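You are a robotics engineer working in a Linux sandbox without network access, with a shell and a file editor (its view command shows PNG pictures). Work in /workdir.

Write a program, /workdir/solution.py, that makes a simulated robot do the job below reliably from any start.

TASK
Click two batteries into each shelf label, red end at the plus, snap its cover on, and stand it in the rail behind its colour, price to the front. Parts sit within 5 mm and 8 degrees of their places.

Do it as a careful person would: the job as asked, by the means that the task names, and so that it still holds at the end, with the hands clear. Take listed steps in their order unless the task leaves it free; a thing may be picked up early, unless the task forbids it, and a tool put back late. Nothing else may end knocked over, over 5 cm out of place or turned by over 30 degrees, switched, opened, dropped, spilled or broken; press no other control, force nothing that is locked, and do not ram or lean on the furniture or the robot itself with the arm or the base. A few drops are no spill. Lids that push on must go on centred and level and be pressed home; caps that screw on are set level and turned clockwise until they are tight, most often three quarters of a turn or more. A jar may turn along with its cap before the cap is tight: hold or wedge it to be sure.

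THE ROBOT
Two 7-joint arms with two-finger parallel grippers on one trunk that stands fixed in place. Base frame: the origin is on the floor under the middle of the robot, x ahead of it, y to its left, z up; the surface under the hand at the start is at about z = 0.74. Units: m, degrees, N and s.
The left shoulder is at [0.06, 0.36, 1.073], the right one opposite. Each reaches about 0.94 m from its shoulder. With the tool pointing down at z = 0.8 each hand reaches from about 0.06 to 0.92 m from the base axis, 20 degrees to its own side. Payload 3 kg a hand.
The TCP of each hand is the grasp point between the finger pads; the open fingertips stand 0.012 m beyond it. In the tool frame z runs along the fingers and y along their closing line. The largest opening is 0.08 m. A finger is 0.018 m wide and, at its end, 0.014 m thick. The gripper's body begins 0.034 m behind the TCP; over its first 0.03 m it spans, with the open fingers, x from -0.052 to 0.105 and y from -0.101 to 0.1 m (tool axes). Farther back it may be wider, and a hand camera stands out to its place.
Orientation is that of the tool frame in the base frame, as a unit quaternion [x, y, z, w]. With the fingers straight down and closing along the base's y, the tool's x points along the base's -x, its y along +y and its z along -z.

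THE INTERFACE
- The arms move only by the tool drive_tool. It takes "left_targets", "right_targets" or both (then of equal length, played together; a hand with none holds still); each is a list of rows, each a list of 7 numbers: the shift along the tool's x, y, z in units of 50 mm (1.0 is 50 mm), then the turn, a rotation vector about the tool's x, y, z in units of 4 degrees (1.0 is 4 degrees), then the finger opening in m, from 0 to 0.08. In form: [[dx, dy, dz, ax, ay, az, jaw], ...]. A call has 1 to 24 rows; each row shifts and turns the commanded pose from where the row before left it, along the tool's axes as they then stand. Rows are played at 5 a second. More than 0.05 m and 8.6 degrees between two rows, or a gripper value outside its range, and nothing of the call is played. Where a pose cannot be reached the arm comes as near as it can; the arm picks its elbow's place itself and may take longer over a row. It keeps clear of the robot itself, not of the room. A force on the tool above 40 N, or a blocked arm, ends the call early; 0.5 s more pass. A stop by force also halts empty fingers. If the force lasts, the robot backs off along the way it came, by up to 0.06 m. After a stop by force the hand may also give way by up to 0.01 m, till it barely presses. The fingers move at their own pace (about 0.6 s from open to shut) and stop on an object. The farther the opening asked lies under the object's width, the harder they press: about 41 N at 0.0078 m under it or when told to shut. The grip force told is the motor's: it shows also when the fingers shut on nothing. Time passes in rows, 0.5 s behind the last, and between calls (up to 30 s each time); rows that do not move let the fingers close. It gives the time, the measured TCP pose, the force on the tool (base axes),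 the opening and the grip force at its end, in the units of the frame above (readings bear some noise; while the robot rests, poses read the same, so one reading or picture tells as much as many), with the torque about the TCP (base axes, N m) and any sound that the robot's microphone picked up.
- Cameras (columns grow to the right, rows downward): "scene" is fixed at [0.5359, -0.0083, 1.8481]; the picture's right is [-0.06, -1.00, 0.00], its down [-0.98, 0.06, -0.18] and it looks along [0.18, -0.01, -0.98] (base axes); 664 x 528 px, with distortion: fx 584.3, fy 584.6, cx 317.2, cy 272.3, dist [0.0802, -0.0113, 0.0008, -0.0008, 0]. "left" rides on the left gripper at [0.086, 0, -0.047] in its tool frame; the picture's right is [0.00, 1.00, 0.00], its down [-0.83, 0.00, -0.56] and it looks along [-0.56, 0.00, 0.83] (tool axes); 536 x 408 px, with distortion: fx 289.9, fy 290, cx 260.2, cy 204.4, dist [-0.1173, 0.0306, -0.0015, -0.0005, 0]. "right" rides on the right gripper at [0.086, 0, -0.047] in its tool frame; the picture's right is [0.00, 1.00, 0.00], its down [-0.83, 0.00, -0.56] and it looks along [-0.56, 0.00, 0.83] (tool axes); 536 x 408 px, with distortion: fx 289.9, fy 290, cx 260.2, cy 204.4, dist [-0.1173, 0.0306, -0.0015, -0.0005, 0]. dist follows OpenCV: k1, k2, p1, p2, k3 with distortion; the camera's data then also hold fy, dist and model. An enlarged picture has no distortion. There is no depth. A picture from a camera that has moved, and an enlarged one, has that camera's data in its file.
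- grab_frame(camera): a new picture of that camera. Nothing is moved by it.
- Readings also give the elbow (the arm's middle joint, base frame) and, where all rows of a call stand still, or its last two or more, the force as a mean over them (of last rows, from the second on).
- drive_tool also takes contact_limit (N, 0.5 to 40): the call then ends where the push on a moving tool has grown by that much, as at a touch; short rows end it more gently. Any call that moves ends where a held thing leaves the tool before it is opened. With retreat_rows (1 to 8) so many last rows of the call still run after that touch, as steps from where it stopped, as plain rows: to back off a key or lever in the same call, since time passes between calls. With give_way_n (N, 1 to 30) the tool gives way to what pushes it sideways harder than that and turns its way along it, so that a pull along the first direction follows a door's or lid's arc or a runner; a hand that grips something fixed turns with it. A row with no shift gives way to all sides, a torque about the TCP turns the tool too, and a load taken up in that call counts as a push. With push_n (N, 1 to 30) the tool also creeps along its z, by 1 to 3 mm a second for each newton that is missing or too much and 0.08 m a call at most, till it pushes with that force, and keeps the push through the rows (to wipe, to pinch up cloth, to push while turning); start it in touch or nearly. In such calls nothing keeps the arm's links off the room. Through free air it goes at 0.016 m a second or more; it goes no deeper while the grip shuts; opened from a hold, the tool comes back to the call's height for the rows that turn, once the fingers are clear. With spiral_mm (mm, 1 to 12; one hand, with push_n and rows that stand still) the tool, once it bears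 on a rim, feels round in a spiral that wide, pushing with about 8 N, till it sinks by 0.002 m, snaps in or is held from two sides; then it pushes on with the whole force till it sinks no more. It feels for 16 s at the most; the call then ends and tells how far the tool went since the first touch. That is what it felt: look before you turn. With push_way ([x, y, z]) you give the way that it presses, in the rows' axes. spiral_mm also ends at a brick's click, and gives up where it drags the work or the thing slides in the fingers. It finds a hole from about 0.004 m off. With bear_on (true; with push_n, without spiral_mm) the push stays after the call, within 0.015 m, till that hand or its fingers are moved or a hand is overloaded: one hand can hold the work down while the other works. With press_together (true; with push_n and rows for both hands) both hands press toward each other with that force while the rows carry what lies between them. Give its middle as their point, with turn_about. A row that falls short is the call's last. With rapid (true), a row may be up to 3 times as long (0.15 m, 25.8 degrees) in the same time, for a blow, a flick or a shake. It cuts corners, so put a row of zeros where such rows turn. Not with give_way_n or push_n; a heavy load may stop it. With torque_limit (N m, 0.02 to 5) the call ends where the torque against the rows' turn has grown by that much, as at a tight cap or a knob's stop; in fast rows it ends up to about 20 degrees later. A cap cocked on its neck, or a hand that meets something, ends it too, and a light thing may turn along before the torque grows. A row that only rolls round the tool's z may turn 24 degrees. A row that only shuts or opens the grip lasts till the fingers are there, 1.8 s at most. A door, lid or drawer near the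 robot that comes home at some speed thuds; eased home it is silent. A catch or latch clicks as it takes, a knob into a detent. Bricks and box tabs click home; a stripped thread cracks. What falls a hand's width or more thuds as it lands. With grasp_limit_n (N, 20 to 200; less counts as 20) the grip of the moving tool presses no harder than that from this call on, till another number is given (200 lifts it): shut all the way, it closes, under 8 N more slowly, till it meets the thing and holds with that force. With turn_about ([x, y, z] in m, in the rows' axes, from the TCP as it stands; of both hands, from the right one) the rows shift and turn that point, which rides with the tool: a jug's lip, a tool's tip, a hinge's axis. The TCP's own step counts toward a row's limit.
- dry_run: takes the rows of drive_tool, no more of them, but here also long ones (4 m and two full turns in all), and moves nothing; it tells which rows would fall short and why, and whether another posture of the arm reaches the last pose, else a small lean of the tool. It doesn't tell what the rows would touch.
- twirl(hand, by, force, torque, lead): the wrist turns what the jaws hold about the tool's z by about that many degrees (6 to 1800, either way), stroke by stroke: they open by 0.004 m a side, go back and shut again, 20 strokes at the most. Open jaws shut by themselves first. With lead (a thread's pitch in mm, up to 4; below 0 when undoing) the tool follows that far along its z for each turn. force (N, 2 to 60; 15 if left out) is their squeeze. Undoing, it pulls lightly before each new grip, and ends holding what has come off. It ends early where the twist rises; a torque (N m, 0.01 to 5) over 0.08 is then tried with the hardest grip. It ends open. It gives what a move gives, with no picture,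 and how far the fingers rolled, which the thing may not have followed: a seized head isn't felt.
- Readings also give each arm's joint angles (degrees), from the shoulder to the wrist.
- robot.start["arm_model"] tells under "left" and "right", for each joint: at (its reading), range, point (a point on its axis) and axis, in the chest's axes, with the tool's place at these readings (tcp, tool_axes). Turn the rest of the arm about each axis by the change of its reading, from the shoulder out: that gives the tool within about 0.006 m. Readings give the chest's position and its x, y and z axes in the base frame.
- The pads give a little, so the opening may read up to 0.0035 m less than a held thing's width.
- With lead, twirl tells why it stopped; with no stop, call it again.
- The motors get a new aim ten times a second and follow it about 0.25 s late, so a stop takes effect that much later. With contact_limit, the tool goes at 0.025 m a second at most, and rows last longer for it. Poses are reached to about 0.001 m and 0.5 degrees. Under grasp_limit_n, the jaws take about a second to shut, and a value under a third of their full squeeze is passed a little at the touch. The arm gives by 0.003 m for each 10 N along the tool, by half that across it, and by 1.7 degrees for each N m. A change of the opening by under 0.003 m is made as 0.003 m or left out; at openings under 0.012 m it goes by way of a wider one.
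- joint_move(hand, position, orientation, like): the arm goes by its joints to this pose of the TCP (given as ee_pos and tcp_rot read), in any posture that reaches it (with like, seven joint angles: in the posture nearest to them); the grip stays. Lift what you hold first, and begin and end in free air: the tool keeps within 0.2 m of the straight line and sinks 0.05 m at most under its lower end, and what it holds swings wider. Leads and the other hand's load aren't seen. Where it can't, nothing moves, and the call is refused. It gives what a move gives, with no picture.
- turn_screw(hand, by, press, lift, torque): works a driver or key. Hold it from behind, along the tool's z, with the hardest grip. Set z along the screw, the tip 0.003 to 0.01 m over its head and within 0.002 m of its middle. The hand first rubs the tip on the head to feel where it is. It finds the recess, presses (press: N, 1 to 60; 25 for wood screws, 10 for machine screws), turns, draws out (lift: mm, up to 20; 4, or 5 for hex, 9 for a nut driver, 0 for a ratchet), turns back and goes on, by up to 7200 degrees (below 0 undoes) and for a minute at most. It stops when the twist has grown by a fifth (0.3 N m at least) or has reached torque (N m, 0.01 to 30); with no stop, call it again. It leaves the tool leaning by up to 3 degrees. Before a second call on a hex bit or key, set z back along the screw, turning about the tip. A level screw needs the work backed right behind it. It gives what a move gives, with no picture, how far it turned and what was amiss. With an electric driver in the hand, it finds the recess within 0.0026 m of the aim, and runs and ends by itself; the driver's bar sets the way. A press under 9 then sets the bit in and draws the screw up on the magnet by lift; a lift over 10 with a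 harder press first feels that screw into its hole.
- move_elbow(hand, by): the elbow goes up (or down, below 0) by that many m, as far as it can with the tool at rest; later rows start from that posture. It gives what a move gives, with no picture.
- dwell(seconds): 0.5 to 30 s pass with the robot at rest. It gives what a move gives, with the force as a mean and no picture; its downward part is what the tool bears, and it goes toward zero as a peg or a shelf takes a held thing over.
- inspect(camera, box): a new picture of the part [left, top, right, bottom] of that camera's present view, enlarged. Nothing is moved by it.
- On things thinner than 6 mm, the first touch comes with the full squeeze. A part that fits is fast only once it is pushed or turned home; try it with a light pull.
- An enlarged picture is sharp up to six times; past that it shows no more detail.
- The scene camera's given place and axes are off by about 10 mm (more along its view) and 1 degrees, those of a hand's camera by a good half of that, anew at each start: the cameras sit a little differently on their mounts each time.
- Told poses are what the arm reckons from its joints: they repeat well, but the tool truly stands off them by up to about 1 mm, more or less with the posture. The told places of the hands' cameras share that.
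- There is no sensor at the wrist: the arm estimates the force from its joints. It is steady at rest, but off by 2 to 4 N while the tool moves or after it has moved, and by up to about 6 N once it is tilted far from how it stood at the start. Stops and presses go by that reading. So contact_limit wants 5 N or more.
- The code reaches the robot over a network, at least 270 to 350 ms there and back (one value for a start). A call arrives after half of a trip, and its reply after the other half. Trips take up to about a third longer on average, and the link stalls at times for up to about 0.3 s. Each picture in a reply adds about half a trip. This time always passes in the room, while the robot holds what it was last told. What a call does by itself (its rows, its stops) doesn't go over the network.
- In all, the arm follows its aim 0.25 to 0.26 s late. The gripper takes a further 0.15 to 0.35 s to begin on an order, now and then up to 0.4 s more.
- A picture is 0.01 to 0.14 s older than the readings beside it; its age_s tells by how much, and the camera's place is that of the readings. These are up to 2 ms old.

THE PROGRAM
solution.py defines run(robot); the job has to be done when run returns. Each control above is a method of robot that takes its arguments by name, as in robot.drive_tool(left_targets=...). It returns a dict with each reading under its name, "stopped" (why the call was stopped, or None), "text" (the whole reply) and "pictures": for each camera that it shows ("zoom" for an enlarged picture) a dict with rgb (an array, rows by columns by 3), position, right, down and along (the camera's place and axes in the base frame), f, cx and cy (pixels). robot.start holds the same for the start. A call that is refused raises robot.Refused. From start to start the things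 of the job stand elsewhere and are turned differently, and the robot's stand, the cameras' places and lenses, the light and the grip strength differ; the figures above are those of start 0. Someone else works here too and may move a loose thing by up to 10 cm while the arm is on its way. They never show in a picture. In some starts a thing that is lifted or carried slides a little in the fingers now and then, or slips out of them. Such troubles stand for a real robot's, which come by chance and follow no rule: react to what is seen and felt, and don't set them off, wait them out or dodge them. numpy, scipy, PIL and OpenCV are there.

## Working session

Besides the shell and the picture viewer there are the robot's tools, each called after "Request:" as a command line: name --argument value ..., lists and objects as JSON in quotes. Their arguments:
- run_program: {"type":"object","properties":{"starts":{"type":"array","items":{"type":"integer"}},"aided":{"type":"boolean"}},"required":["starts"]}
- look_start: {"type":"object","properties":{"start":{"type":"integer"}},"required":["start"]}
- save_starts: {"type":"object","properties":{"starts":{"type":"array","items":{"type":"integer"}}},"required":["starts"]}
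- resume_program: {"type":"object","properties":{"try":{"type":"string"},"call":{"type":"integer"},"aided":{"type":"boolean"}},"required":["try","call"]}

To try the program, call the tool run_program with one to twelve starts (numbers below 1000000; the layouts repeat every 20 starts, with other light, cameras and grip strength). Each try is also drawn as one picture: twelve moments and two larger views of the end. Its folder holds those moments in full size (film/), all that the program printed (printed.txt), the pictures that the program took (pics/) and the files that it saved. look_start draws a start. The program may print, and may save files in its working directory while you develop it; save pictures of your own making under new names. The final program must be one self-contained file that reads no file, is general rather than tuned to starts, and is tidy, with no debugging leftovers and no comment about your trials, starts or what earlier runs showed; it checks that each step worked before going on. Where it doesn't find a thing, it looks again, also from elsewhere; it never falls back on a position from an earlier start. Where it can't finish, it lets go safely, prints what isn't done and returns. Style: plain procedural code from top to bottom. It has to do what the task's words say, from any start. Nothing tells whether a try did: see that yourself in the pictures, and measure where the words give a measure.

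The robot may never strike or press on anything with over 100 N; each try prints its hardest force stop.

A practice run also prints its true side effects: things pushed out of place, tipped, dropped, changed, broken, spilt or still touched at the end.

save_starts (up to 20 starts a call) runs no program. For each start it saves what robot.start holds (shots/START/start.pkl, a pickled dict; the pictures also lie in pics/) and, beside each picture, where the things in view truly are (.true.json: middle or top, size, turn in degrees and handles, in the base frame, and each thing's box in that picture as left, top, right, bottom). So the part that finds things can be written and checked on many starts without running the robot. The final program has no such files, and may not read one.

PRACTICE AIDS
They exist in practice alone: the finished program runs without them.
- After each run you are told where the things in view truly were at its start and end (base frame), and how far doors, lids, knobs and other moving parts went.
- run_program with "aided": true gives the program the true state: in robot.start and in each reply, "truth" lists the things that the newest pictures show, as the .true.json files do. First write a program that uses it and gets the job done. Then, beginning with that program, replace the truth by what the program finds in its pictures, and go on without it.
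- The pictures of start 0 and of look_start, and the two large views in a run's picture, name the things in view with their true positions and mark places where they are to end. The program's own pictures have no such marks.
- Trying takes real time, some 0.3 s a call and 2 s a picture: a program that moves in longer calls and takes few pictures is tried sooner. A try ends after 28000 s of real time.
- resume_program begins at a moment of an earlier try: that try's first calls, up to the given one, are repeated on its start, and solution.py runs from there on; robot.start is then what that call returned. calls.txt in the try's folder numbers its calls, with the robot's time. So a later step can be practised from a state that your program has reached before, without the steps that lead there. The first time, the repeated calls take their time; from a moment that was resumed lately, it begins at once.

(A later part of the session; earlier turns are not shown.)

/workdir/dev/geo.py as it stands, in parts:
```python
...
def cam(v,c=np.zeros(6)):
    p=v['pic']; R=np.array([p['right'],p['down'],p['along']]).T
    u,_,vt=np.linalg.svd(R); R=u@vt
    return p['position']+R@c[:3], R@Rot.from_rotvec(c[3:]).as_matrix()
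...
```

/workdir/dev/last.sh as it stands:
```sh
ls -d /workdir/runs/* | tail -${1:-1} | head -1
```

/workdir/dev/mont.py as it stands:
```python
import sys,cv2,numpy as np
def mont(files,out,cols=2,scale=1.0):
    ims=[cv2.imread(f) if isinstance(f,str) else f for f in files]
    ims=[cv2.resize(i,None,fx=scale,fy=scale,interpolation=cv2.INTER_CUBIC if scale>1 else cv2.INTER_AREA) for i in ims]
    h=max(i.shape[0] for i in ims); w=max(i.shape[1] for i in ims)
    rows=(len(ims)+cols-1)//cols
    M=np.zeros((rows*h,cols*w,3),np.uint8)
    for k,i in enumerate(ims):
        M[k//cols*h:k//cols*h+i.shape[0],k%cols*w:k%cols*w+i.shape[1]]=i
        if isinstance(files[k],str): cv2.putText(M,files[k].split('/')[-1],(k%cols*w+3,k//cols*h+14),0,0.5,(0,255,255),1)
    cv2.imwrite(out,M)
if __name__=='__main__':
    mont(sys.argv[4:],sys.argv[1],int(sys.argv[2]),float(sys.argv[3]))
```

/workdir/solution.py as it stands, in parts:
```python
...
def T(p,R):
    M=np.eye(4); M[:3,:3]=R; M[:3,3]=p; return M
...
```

```bash
cd /workdir; D=$(sh dev/last.sh); grep -v "true battery" $D/printed.txt | head -n 42 | cut -c1-330; tail -1 $D/calls.txt; python3 dev/mont.py m1.png 4 0.9 $(ls $D/pics/*zoom.png | tail -7) $(ls $D/pics/*scene.png | tail -1)
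```

```text
[[ 0.5   0.    0.87 -0.03]
 [ 0.    1.    0.    0.  ]
 [-0.87  0.    0.5   0.01]
 [ 0.    0.    0.    1.  ]]
 cz 0.8600 [0.5415, 0.0997, 0.8606] F [0.1, 1.4, -1.6] w 0.0718 0.1 t 164.8 
 cz 0.8118 [0.5448, 0.0073, 0.8121] F [-0.7, 1.4, 0.2] w 0.0718 0.0 t 167.6 
      q [13.0, 34.3, 22.8, 115.1, -22.3, 34.8, -131.5] aerr [-0.1  0.2 -0.3] perr [ 0.8 -0.6  0.3]
     true shelf label [0.536, -0.21, 0.755] 90.0 0 [0.748, 0.763]
     true shelf label [0.541, 0.008, 0.755] 88.0 0 [0.748, 0.763]
     true shelf label [0.536, -0.1, 0.755] 90.0 0 [0.748, 0.763]
 cz 0.7618 [0.5452, 0.0074, 0.7634] F [-2.1, 0.5, -0.1] w 0.0718 0.0 t 170.3 
      q [15.1, 40.5, 19.9, 113.2, -25.4, 30.5, -129.2] aerr [-0.2  0.1  0.1] perr [ 1.2 -0.5  1.6]
shut cz 0.7618 [0.5451, 0.0075, 0.7631] F [-2.0, 0.7, -0.1] w 0.0588 31.7 t 172.4 
 cz 0.7918 [0.5443, 0.008, 0.7932] F [-1.8, -0.5, -1.6] w 0.0588 31.1 t 173.8 
      q [13.4, 36.7, 22.0, 114.7, -23.9, 33.1, -130.3] aerr [-0.1  0.1  0.1] perr [0.3 0.1 1.4]
     true shelf label [0.536, -0.21, 0.755] 90.0 0 [0.748, 0.763]
     true shelf label [0.54, 0.008, 0.786] 88.0 0 [0.778, 0.793]
     true shelf label [0.536, -0.1, 0.755] 90.0 0 [0.748, 0.763]
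 cz 0.8618 [0.5443, 0.0078, 0.8635] F [-1.9, 2.7, -2.8] w 0.0588 30.9 t 175.9 
      q [9.9, 28.4, 26.7, 116.2, -19.2, 39.7, -133.3] aerr [-0.1  0.1  0.1] perr [ 0.3 -0.1  1.7]
 cz 0.8755 [0.5198, 0.0124, 0.8768] F [-2.3, -0.8, 2.3] w 0.0588 30.9 t 179.3 
      q [-30.2, 41.0, 62.9, 129.8, 67.0, 17.0, -134.6] aerr [-0.4  0.   0.1] perr [-0.2 -0.6  1.3]
 cz 0.9500 [0.5003, -0.2494, 0.9491] F [0.2, -1.0, -0.9] w 0.0755 0.2 t 181.7 
 cz 0.9268 [0.5204, -0.0745, 0.9254] F [4.7, 0.6, -3.3] w 0.0755 0.0 t 184.3 
      q [32.7, 14.3, -15.8, 134.2, 92.0, 62.9, -144.2] aerr [-0.4 -0.2  0.3] perr [ 0.4  0.7 -1.4]
     true shelf label [0.52, 0.005, 0.876] 180.0 55 [0.841, 0.911]
 cz 0.8972 [0.5195, -0.0116, 0.8948] F [3.6, -0.5, -2.9] w 0.0755 0.0 t 187.5 
      q [35.7, 21.1, -11.1, 129.0, 99.6, 59.1, -145.8] aerr [-0.4  0.   0.2] perr [-0.5  0.1 -2.4]
shut cz 0.8972 [0.5198, -0.0118, 0.8951] F [4.1, -0.2, -2.8] w 0.0588 31.2 t 189.5 
 cz 0.8755 [0.5202, 0.0132, 0.8769] F [-4.1, -0.2, 0.7] w 0.0588 31.2 t 189.5 
     true shelf label [0.52, 0.005, 0.876] 180.0 55 [0.841, 0.911]
open cz 0.8755 [0.5202, 0.0132, 0.877] F [-3.5, -0.1, 1.3] w 0.0751 0.1 t 191.8 
 cz 0.9213 [0.5211, 0.0775, 0.923] F [-2.8, -0.8, 0.3] w 0.0751 0.1 t 194.1 
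      q [-43.5, 26.9, 67.2, 135.9, 65.8, 30.2, -130.9] aerr [-0.3 -0.  -0.1] perr [ 1.1 -1.1  1.7]
 cz 0.9500 [0.5002, 0.3497, 0.9509] F [-1.4, 0.8, -1.7] w 0.0751 0.0 t 196.5 
 cz 0.8870 [0.6196, -0.0987, 0.8854] F [-2.5, -0.2, -1.9] w 0.0588 30.9 t 199.7 
      q [27.5, 36.7, 10.5, 96.9, 130.8, -30.6, -105.8] aerr [-0.2  0.2 -0.1] perr [-0.8  1.3 -1.6]
 cz 0.8520 [0.6801, -0.0987, 0.8495] F [-2.2, 0.8, -2.2] w 0.0588 30.6 t 201.3 
      q [25.1, 49.8, 9.4, 77.8, 137.9, -32.9, -118.6] aerr [-0.   0.2  0.1] perr [-0.3  1.3 -2.5]
     true shelf label [0.683, -0.099, 0.825] 90.0 90 [0.787, 0.863]
 s cz 0.8505 [0.6805, -0.0989, 0.8485] F [-2.0, 0.6, -2.4] w 0.0588 30.6 t 202.8 
 s cz 0.8490 [0.6805, -0.0989, 0.8469] F [-1.9, 0.6, -2.3] w 0.0588 31.3 t 203.8 
189 232.4 s inspect
```

View /workdir/m1.png

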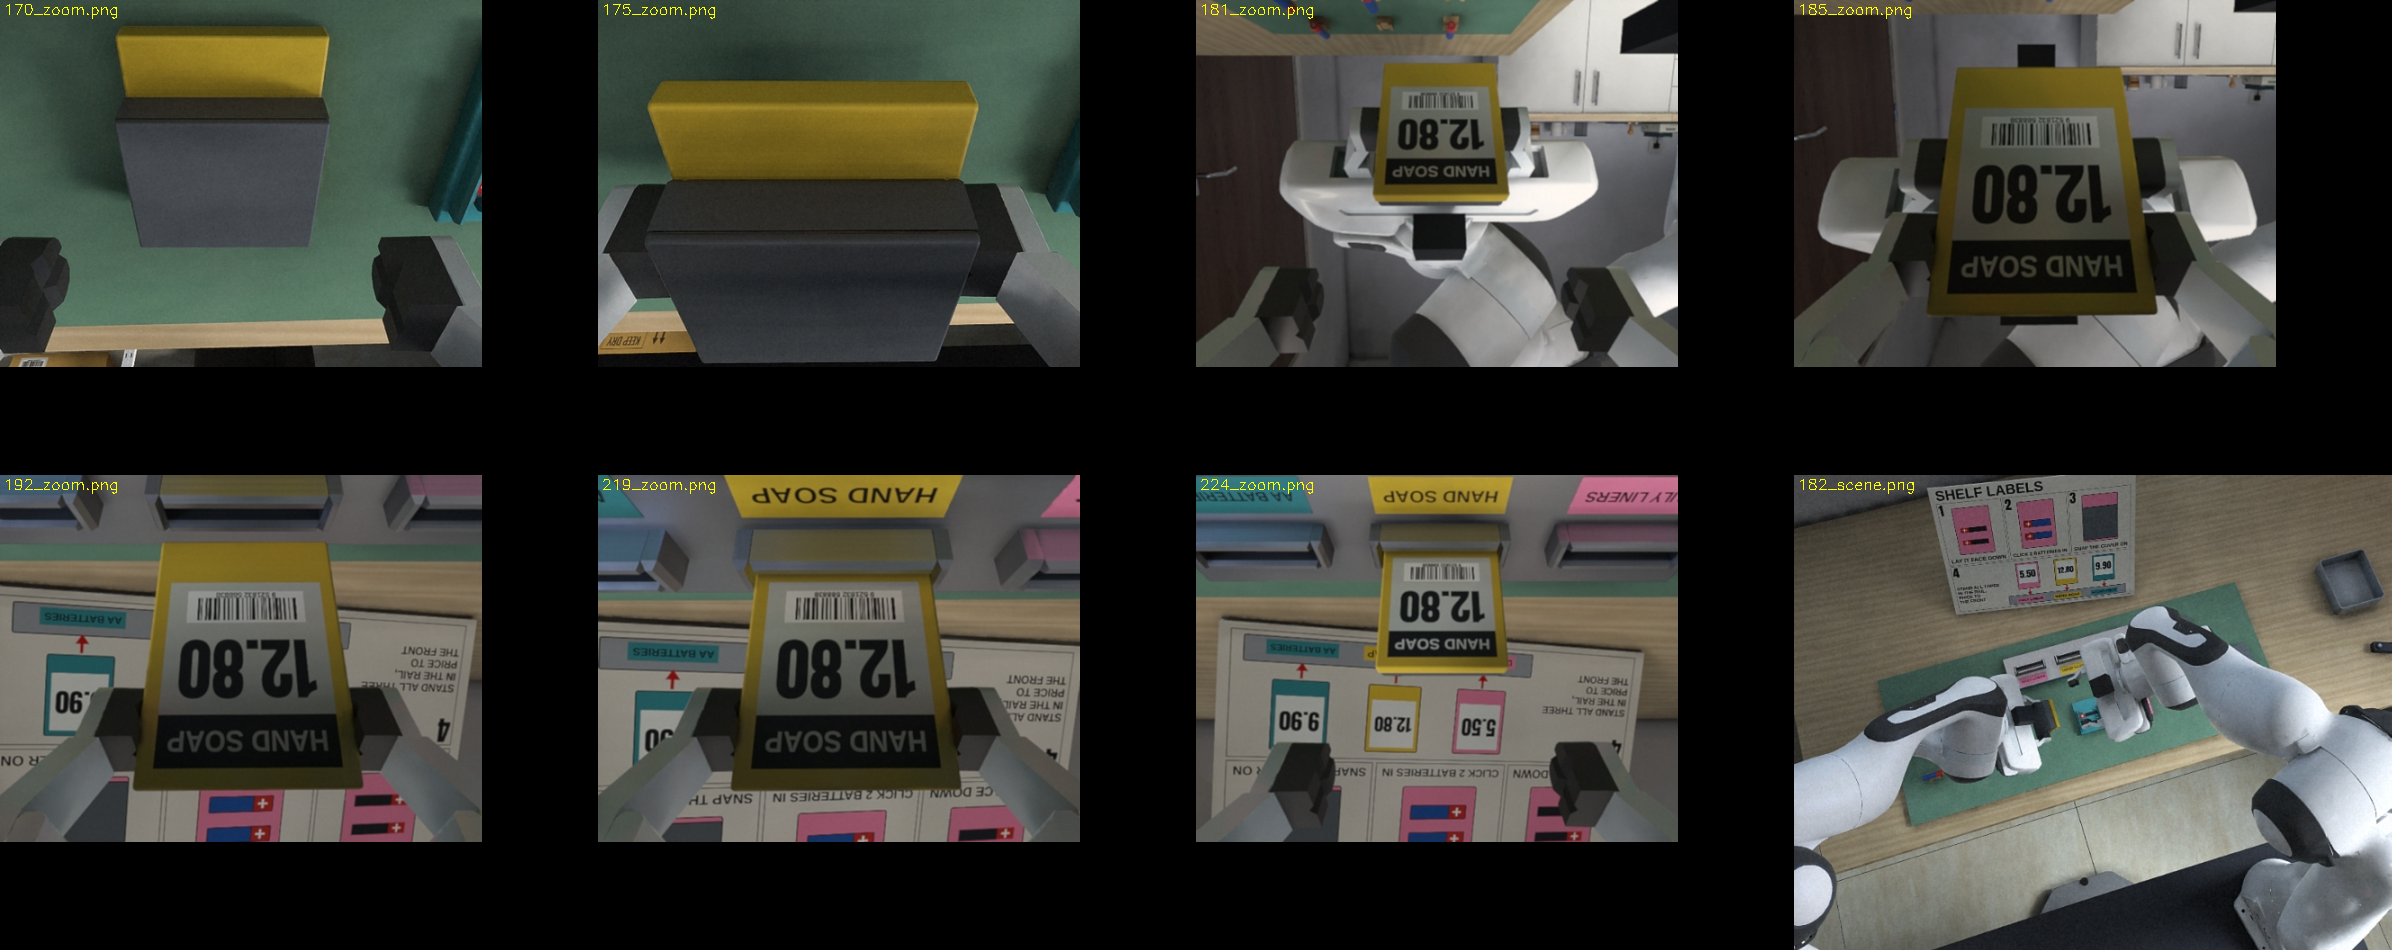

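```bash
cd /workdir/dev; cat > kin.py <<'E'
import pickle,numpy as np
from scipy.spatial.transform import Rotation as Rot
from scipy.optimize import least_squares
st=pickle.load(open('/workdir/shots/13/start.pkl','rb'))
def down(yaw=0.0, pitch=0.0, roll=0.0):
    return (Rot.from_euler('z', yaw, degrees=True) * Rot.from_euler('y', 180 + pitch, degrees=True)* Rot.from_euler('x', roll, degrees=True)).as_matrix()
def fk(h,q):
    m=st['arm_model'][h]; R=np.eye(3); t=np.array(st['chest position'],float); pts=[];ax=[]
    for a,p,d in zip(np.array(m['axis']),np.array(m['point']),np.radians(np.array(q)-m['at'])):
        a=a/np.linalg.norm(a)
        pts.append(R@p+t); ax.append(R@a)
        Q=Rot.from_rotvec(a*d).as_matrix(); t=t+R@(p-Q@p); R=R@Q
    return R@m['tcp']+t, R@np.array(m['tool_axes']).T, np.array(pts), np.array(ax)
def ik(h,p,R,q0,w=1e-4):
    rg=np.array(st['arm_model'][h]['range'])
    def f(q):
        a,B,_,_=fk(h,q)
        return np.r_[a-p,0.2*Rot.from_matrix(B@R.T).as_rotvec(),w*np.radians(q-q0)*10]
    s=least_squares(f,np.clip(q0,rg[:,0]+1,rg[:,1]-1),bounds=(rg[:,0],rg[:,1]))
    return s.x,np.linalg.norm(s.fun[:6])
if __name__=='__main__':
    np.set_printoptions(precision=1,suppress=True,linewidth=150)
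    print(fk('right',[25.1, 49.8, 9.4, 77.8, 137.9, -32.9, -118.6])[0]*1000, fk('left',[-30.2, 41.0, 62.9, 129.8, 67.0, 17.0, -134.6])[0]*1000)
    q0=np.array([20,30,0,100,0,45,20.])
    for x,y in [(0.628,-0.195),(0.628,0.0),(0.678,-0.345),(0.728,0.045),(0.828,-0.245),(0.828,-0.1),(0.828,0.045)]:
        for t in (0,10,20,30):
            q,e=ik('right',np.array([x,y,0.86]),down(0,-t),q0)
            print(x,y,t,q,round(e*1000,1))
    for x,y,z in [(0.813,0.11,0.771),(0.813,0.11,0.83),(0.763,0.01,0.83),(0.713,-0.04,0.83),(0.70,-0.26,0.8),(0.7,-0.15,0.8)]:
        q,e=ik('left',np.array([x,y,z]),down(-90),q0*[1,1,1,1,1,1,-3]); print('L',x,y,z,q,round(e*1000,1))
    for x,y,z in [(0.84,-0.45,0.83),(0.84,-0.31,0.83),(0.74,-0.66,0.83),(0.70,0.1,0.83),(0.65,0.1,0.83)]:
        q,e=ik('right',np.array([x,y,z]),down(0),q0); print('R',x,y,z,q,round(e*1000,1))
E
python3 kin.py
```

```text
[680.3 -98.7 849.1] [519.2  12.  876.7]
0.628 -0.195 0 [ 17.   24.8  -0.8 118.4   0.5  36.8  15.9] 0.0
0.628 -0.195 10 [ 19.9  22.8  -3.5 125.5  -4.1  22.2  20.4] 0.0
0.628 -0.195 20 [ 28.7  22.8 -12.6 131.2  -9.1   7.6  26.7] 0.0
0.628 -0.195 30 [ 44.4  26.4 -25.8 135.5   3.7  -7.5  20. ] 0.0
0.628 0.0 0 [30.9 36.4  1.7 98.4 -1.4 45.3 33.2] 0.0
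0.628 0.0 10 [ 35.9  33.7  -3.1 105.9  -7.1  32.3  39.2] 0.0
0.628 0.0 20 [ 45.2  33.  -12.9 111.7 -13.1  20.   47.1] 0.0
0.628 0.0 30 [ 64.1  37.1 -31.8 116.5  -6.9   7.6  48.3] 0.0
0.678 -0.345 0 [  4.6  28.5  -3.3 112.2   2.5  39.4  -0.2] 0.0
0.678 -0.345 10 [  3.7  26.   -2.2 120.    1.6  24.    0.4] 0.0
0.678 -0.345 20 [  1.6  25.4  -0.4 126.3  -2.    8.4   3.3] 0.0
0.678 -0.345 30 [  3.3  26.7  -3.4 130.7  -9.   -7.4  10. ] 0.0
0.728 0.045 0 [30.8 58.9  0.8 57.8 -0.7 63.3 31.5] 0.0
0.728 0.045 10 [33.9 52.4 -2.6 72.1 -4.5 47.2 35.3] 0.0
0.728 0.045 20 [38.9 49.2 -8.4 81.6 -8.8 33.1 41. ] 0.0
0.728 0.045 30 [ 47.6  49.1 -18.8  88.3 -11.2  20.3  47.7] 0.0
0.828 -0.245 0 [ 9.  57.4 -0.8 60.5  0.8 62.1  8.2] 0.0
0.828 -0.245 10 [10.  50.5 -1.7 75.9 -0.4 43.7  9.3] 0.0
0.828 -0.245 20 [11.2 47.1 -3.  86.1 -2.4 27.1 11.5] 0.0
0.828 -0.245 30 [13.7 46.2 -6.1 93.2 -4.6 11.3 14.9] 0.0
0.828 -0.1 0 [18.6 75.7  0.3 27.1 -0.3 76.7 18.8] 2.5
0.828 -0.1 10 [20.5 59.4 -2.  59.4 -2.  51.7 20.7] 0.0
0.828 -0.1 20 [23.2 54.2 -5.3 72.8 -4.7 34.4 24.3] 0.0
0.828 -0.1 30 [ 28.1  52.6 -11.6  81.2  -6.8  19.1  29.2] 0.0
0.828 0.045 0 [27.7 77.   0.5 26.8 -0.5 67.7 27.9] 43.4
0.828 0.045 10 [29.9 77.9 -4.5 26.8 -0.5 62.3 29.5] 22.8
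0.828 0.045 20 [32.1 79.1 -9.3 27.  -1.4 56.3 32.3] 3.4
0.828 0.045 30 [ 35.5  67.8 -11.6  51.7  -9.1  35.8  39.6] 0.0
L 0.813 0.11 0.771 [ 17.9  73.8   1.   43.6  -1.1  62.6 -71.3] 0.0
L 0.813 0.11 0.83 [ 17.8  66.3   1.1  48.8  -1.1  65.  -71.3] 0.0
L 0.763 0.01 0.83 [ 25.6  63.    1.6  54.8  -1.6  62.2 -62.9] 0.0
L 0.713 -0.04 0.83 [ 30.   57.1   2.2  65.7  -2.2  57.3 -57.6] 0.0
L 0.7 -0.26 0.8 [ 44.   81.9   0.3  26.8  -0.3  59.6 -45.9] 63.4
L 0.7 -0.15 0.8 [ 38.4  80.8   0.4  26.9  -0.4  70.4 -51.4] 9.9
R 0.84 -0.45 0.83 [-5.7 63.  -1.5 54.8  1.5 62.2 -7.1] 0.0
R 0.84 -0.31 0.83 [ 4.2 61.8 -0.9 57.1  1.  61.2  3.3] 0.0
R 0.74 -0.66 0.83 [-21.3  51.9  -3.3  75.4   3.3  52.8 -25.4] 0.0
R 0.7 0.1 0.83 [35.3 64.2  0.9 52.6 -0.9 63.2 36. ] 0.0
R 0.65 0.1 0.83 [37.  53.   1.3 73.3 -1.3 53.7 38.6] 0.0
```

Request:
save_starts --starts '[20,21,22,23,24,25,26,27,28,29,30,31,32,33,34,35,36,37,38,39]'

```text
shots/20: start.pkl, pics/000_scene.true.json, pics/000_right.true.json, pics/000_left.true.json
shots/21: start.pkl, pics/000_scene.true.json, pics/000_right.true.json, pics/000_left.true.json
shots/22: start.pkl, pics/000_scene.true.json, pics/000_right.true.json, pics/000_left.true.json
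shots/23: start.pkl, pics/000_scene.true.json, pics/000_right.true.json, pics/000_left.true.json
shots/24: start.pkl, pics/000_scene.true.json, pics/000_right.true.json, pics/000_left.true.json
shots/25: start.pkl, pics/000_scene.true.json, pics/000_right.true.json, pics/000_left.true.json
shots/26: start.pkl, pics/000_scene.true.json, pics/000_right.true.json, pics/000_left.true.json
shots/27: start.pkl, pics/000_scene.true.json, pics/000_right.true.json, pics/000_left.true.json
shots/28: start.pkl, pics/000_scene.true.json, pics/000_right.true.json, pics/000_left.true.json
shots/29: start.pkl, pics/000_scene.true.json, pics/000_right.true.json, pics/000_left.true.json
shots/30: start.pkl, pics/000_scene.true.json, pics/000_right.true.json, pics/000_left.true.json
shots/31: start.pkl, pics/000_scene.true.json, pics/000_right.true.json, pics/000_left.true.json
shots/32: start.pkl, pics/000_scene.true.json, pics/000_right.true.json, pics/000_left.true.json
shots/33: start.pkl, pics/000_scene.true.json, pics/000_right.true.json, pics/000_left.true.json
shots/34: start.pkl, pics/000_scene.true.json, pics/000_right.true.json, pics/000_left.true.json
shots/35: start.pkl, pics/000_scene.true.json, pics/000_right.true.json, pics/000_left.true.json
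shots/36: start.pkl, pics/000_scene.true.json, pics/000_right.true.json, pics/000_left.true.json
shots/37: start.pkl, pics/000_scene.true.json, pics/000_right.true.json, pics/000_left.true.json
shots/38: start.pkl, pics/000_scene.true.json, pics/000_right.true.json, pics/000_left.true.json
shots/39: start.pkl, pics/000_scene.true.json, pics/000_right.true.json, pics/000_left.true.json
```

```bash
cd /workdir/dev; cat > col.py <<'E'
import json,pickle,numpy as np,cv2
np.set_printoptions(precision=2,suppress=True,linewidth=170)
tiles=[];G=[]
for s in range(40):
    st=pickle.load(open(f'../shots/{s}/start.pkl','rb'))
    for c in ['left','right']:
        p=st['pictures'][c]; im=p['rgb']
        hsv=cv2.cvtColor(cv2.GaussianBlur(im,(0,0),1.5),cv2.COLOR_RGB2HSV_FULL).astype(float)
        m=(hsv[...,0]*360/256>100)&(hsv[...,0]*360/256<172)&(hsv[...,1]>45)&(hsv[...,2]>40)
        if m.sum()<3000: continue
        g=np.median(im[m],0); G.append([*g,np.log(g[0]/g[1]),np.log(g[2]/g[1])])
        if c=='right': tiles.append(cv2.resize(im[:,:,::-1],(268,204),interpolation=cv2.INTER_AREA))
    if s<2: print({k:v for k,v in st['pictures']['right'].items() if k in('f','cx','cy','dist')})
G=np.array(G); print(len(G),G.min(0),G.mean(0),G.max(0),G.std(0))
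tiles=tiles[:35]
cv2.imwrite('../m1.png',np.vstack([np.hstack(tiles[i*7:i*7+7]) for i in range(5)]))
# told mount
from scipy.spatial.transform import Rotation as Rot
for c in ['left','right']:
    M=[]
    for s in range(40):
        st=pickle.load(open(f'../shots/{s}/start.pkl','rb')); p=st['pictures'][c]
        R=Rot.from_quat(st[c+'_tcp_rot']).as_matrix()
        M.append(np.r_[1000*R.T@(p['position']-st[c+'_ee_pos']),np.degrees(np.arctan2(*(R.T@p['along'])[[0,2]]))])
    print(c,np.mean(M,0),np.std(M,0))
E
python3 col.py
```

```text
{'f': 289.9, 'cx': 260.2, 'cy': 204.4, 'dist': array([-0.12,  0.03, -0.  , -0.  ,  0.  ])}
{'f': 289.9, 'cx': 260.2, 'cy': 204.4, 'dist': array([-0.12,  0.03, -0.  , -0.  ,  0.  ])}
79 [61.   83.   74.   -0.39 -0.21] [ 93.43 126.78 110.57  -0.31  -0.14] [139.   183.   160.    -0.22  -0.04] [15.02 18.12 15.69  0.04  0.04]
left [ 85.79  -0.07 -47.56 -34.2 ] [0.7  0.46 0.58 0.05]
right [ 85.71  -0.26 -46.84 -34.21] [1.01 0.87 0.9  0.05]
```

View /workdir/m1.png

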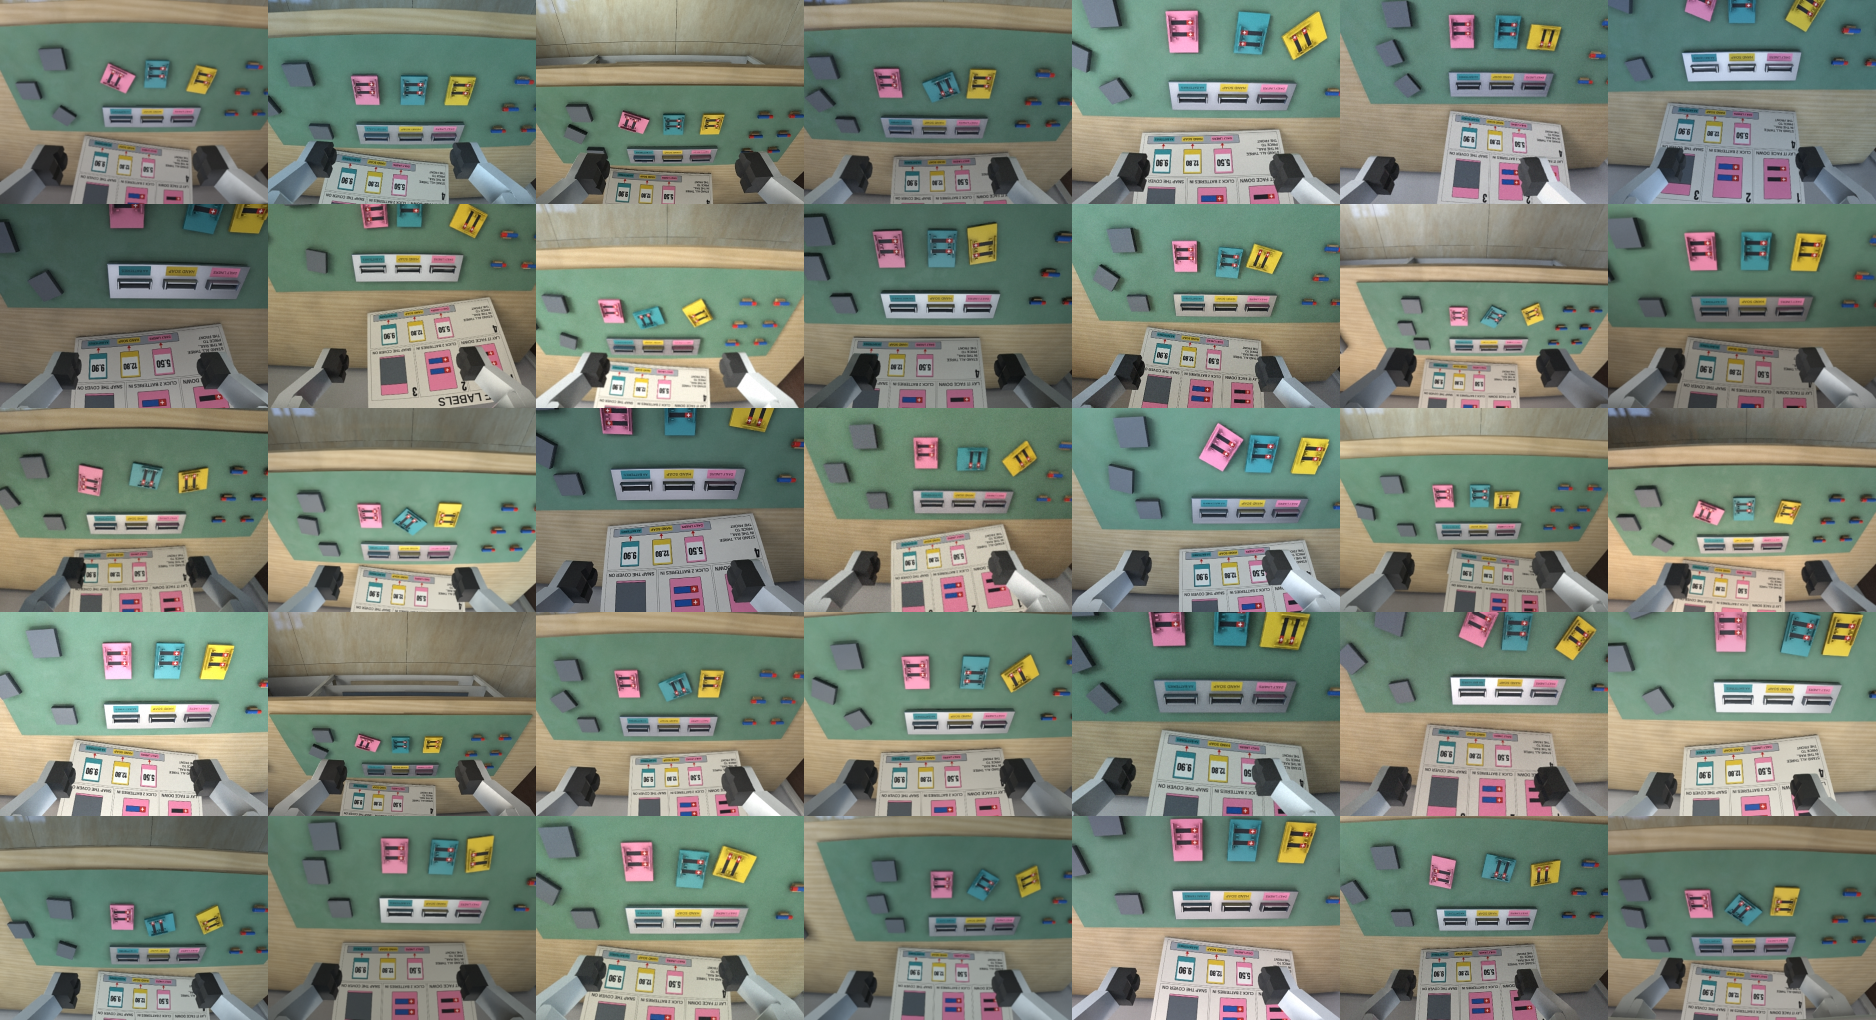

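```bash
cd /workdir/dev; cat > g4.py <<'E'
from geo import *
np.set_printoptions(precision=2,suppress=True,linewidth=170)
for i,v in enumerate(V):
    if i in (11,12,13,14,29,30,32,33): continue
    p=v['pic']; R=Rot.from_quat(v['rot']).as_matrix()
    o,Rc=cam(v); Rn=Rc@np.array([[0,1,0],[-np.cos(np.radians(34.2)),0,-np.sin(np.radians(34.2))],[-np.sin(np.radians(34.2)),0,np.cos(np.radians(34.2))]])
    print(i,v['hand'],1000*Rn.T@(p['position']-v['pos']), 1000*(p['position']-v['pos']-Rn@[0.086,0,-0.047]), np.degrees(Rot.from_matrix(R.T@Rn).as_rotvec()))
E
python3 g4.py
```

```text
0 right [ 84.84  -0.22 -47.3 ] [ 1.16 -0.22  0.31] [ 0.03 -0.07  0.05]
1 right [ 84.57   0.1  -47.88] [ 1.68  0.1  -0.06] [-0.02 -0.07 -0.03]
2 right [ 85.11   0.91 -47.1 ] [ 1.16 -0.53  0.1 ] [-0.02 -0.1  -0.  ]
3 right [ 84.63  -0.69 -47.55] [1.53 0.55 0.17] [ 0.02 -0.04  0.  ]
4 right [ 86.04  -1.12 -47.33] [ 1.12 -0.04  0.34] [ 0.08 -0.07 -0.11]
5 right [ 86.07  -0.89 -47.12] [ 0.89 -0.12  0.06] [-0.02  0.04  0.03]
6 right [ 86.37  -0.48 -47.01] [0.61 0.08 0.01] [-0.05  0.02  0.11]
7 right [ 87.03   0.1  -47.03] [ 1.03 -0.1   0.03] [ 0.01  0.03 -0.04]
8 right [ 86.75  -0.02 -47.78] [1.06 0.02 0.25] [0.03 0.04 0.06]
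9 right [ 85.53   1.13 -47.34] [ 1.27 -0.12  0.11] [ 0.01 -0.02  0.09]
10 right [ 85.53   1.13 -47.34] [ 1.27 -0.12  0.11] [ 0.01 -0.02  0.09]
15 right [ 86.76  -0.67 -46.94] [ 1.01 -0.06 -0.06] [0.03 0.06 0.06]
16 right [ 84.49  -0.25 -47.84] [ 1.72 -0.24 -0.16] [-0.   -0.04 -0.06]
17 right [ 84.7   -0.28 -46.98] [ 1.3  -0.28 -0.02] [ 0.01 -0.   -0.05]
18 right [ 84.87  -0.03 -47.7 ] [ 1.32 -0.02  0.16] [ 0.08 -0.03  0.01]
19 right [ 85.     0.2  -46.55] [1.09 0.19 0.02] [-0.03  0.04 -0.05]
20 right [ 85.28  -0.95 -47.07] [1.18 0.15 0.07] [ 0.07 -0.03  0.02]
21 right [ 85.79  -1.31 -47.22] [1.31 0.21 0.22] [ 0.   -0.02 -0.01]
22 right [ 86.08  -1.09 -47.15] [ 1.09 -0.13  0.11] [0.05 0.07 0.03]
23 left [ 85.24  -0.39 -47.7 ] [ 0.76 -0.39  0.71] [ 0.03 -0.07 -0.02]
24 left [ 85.17  -0.3  -47.8 ] [ 1.13 -0.3   0.21] [ 0.01 -0.05  0.09]
25 left [ 85.29   0.25 -47.85] [ 0.26 -0.72  0.85] [-0.1   0.02 -0.02]
26 left [ 85.51   0.39 -47.57] [ 0.39 -0.1   0.75] [-0.01  0.09  0.01]
27 left [ 85.44  -0.07 -47.49] [ 0.34 -0.45  0.49] [ 0.01 -0.1  -0.06]
28 left [ 85.65  -0.69 -47.7 ] [ 0.35 -0.69  0.7 ] [-0.02 -0.07  0.  ]
31 right [ 86.06  -0.81 -47.06] [ 0.81 -0.09 -0.01] [-0.02  0.06 -0.05]
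34 right [ 86.18  -0.96 -47.  ] [ 0.96 -0.11 -0.14] [ 0.06 -0.05 -0.06]
```

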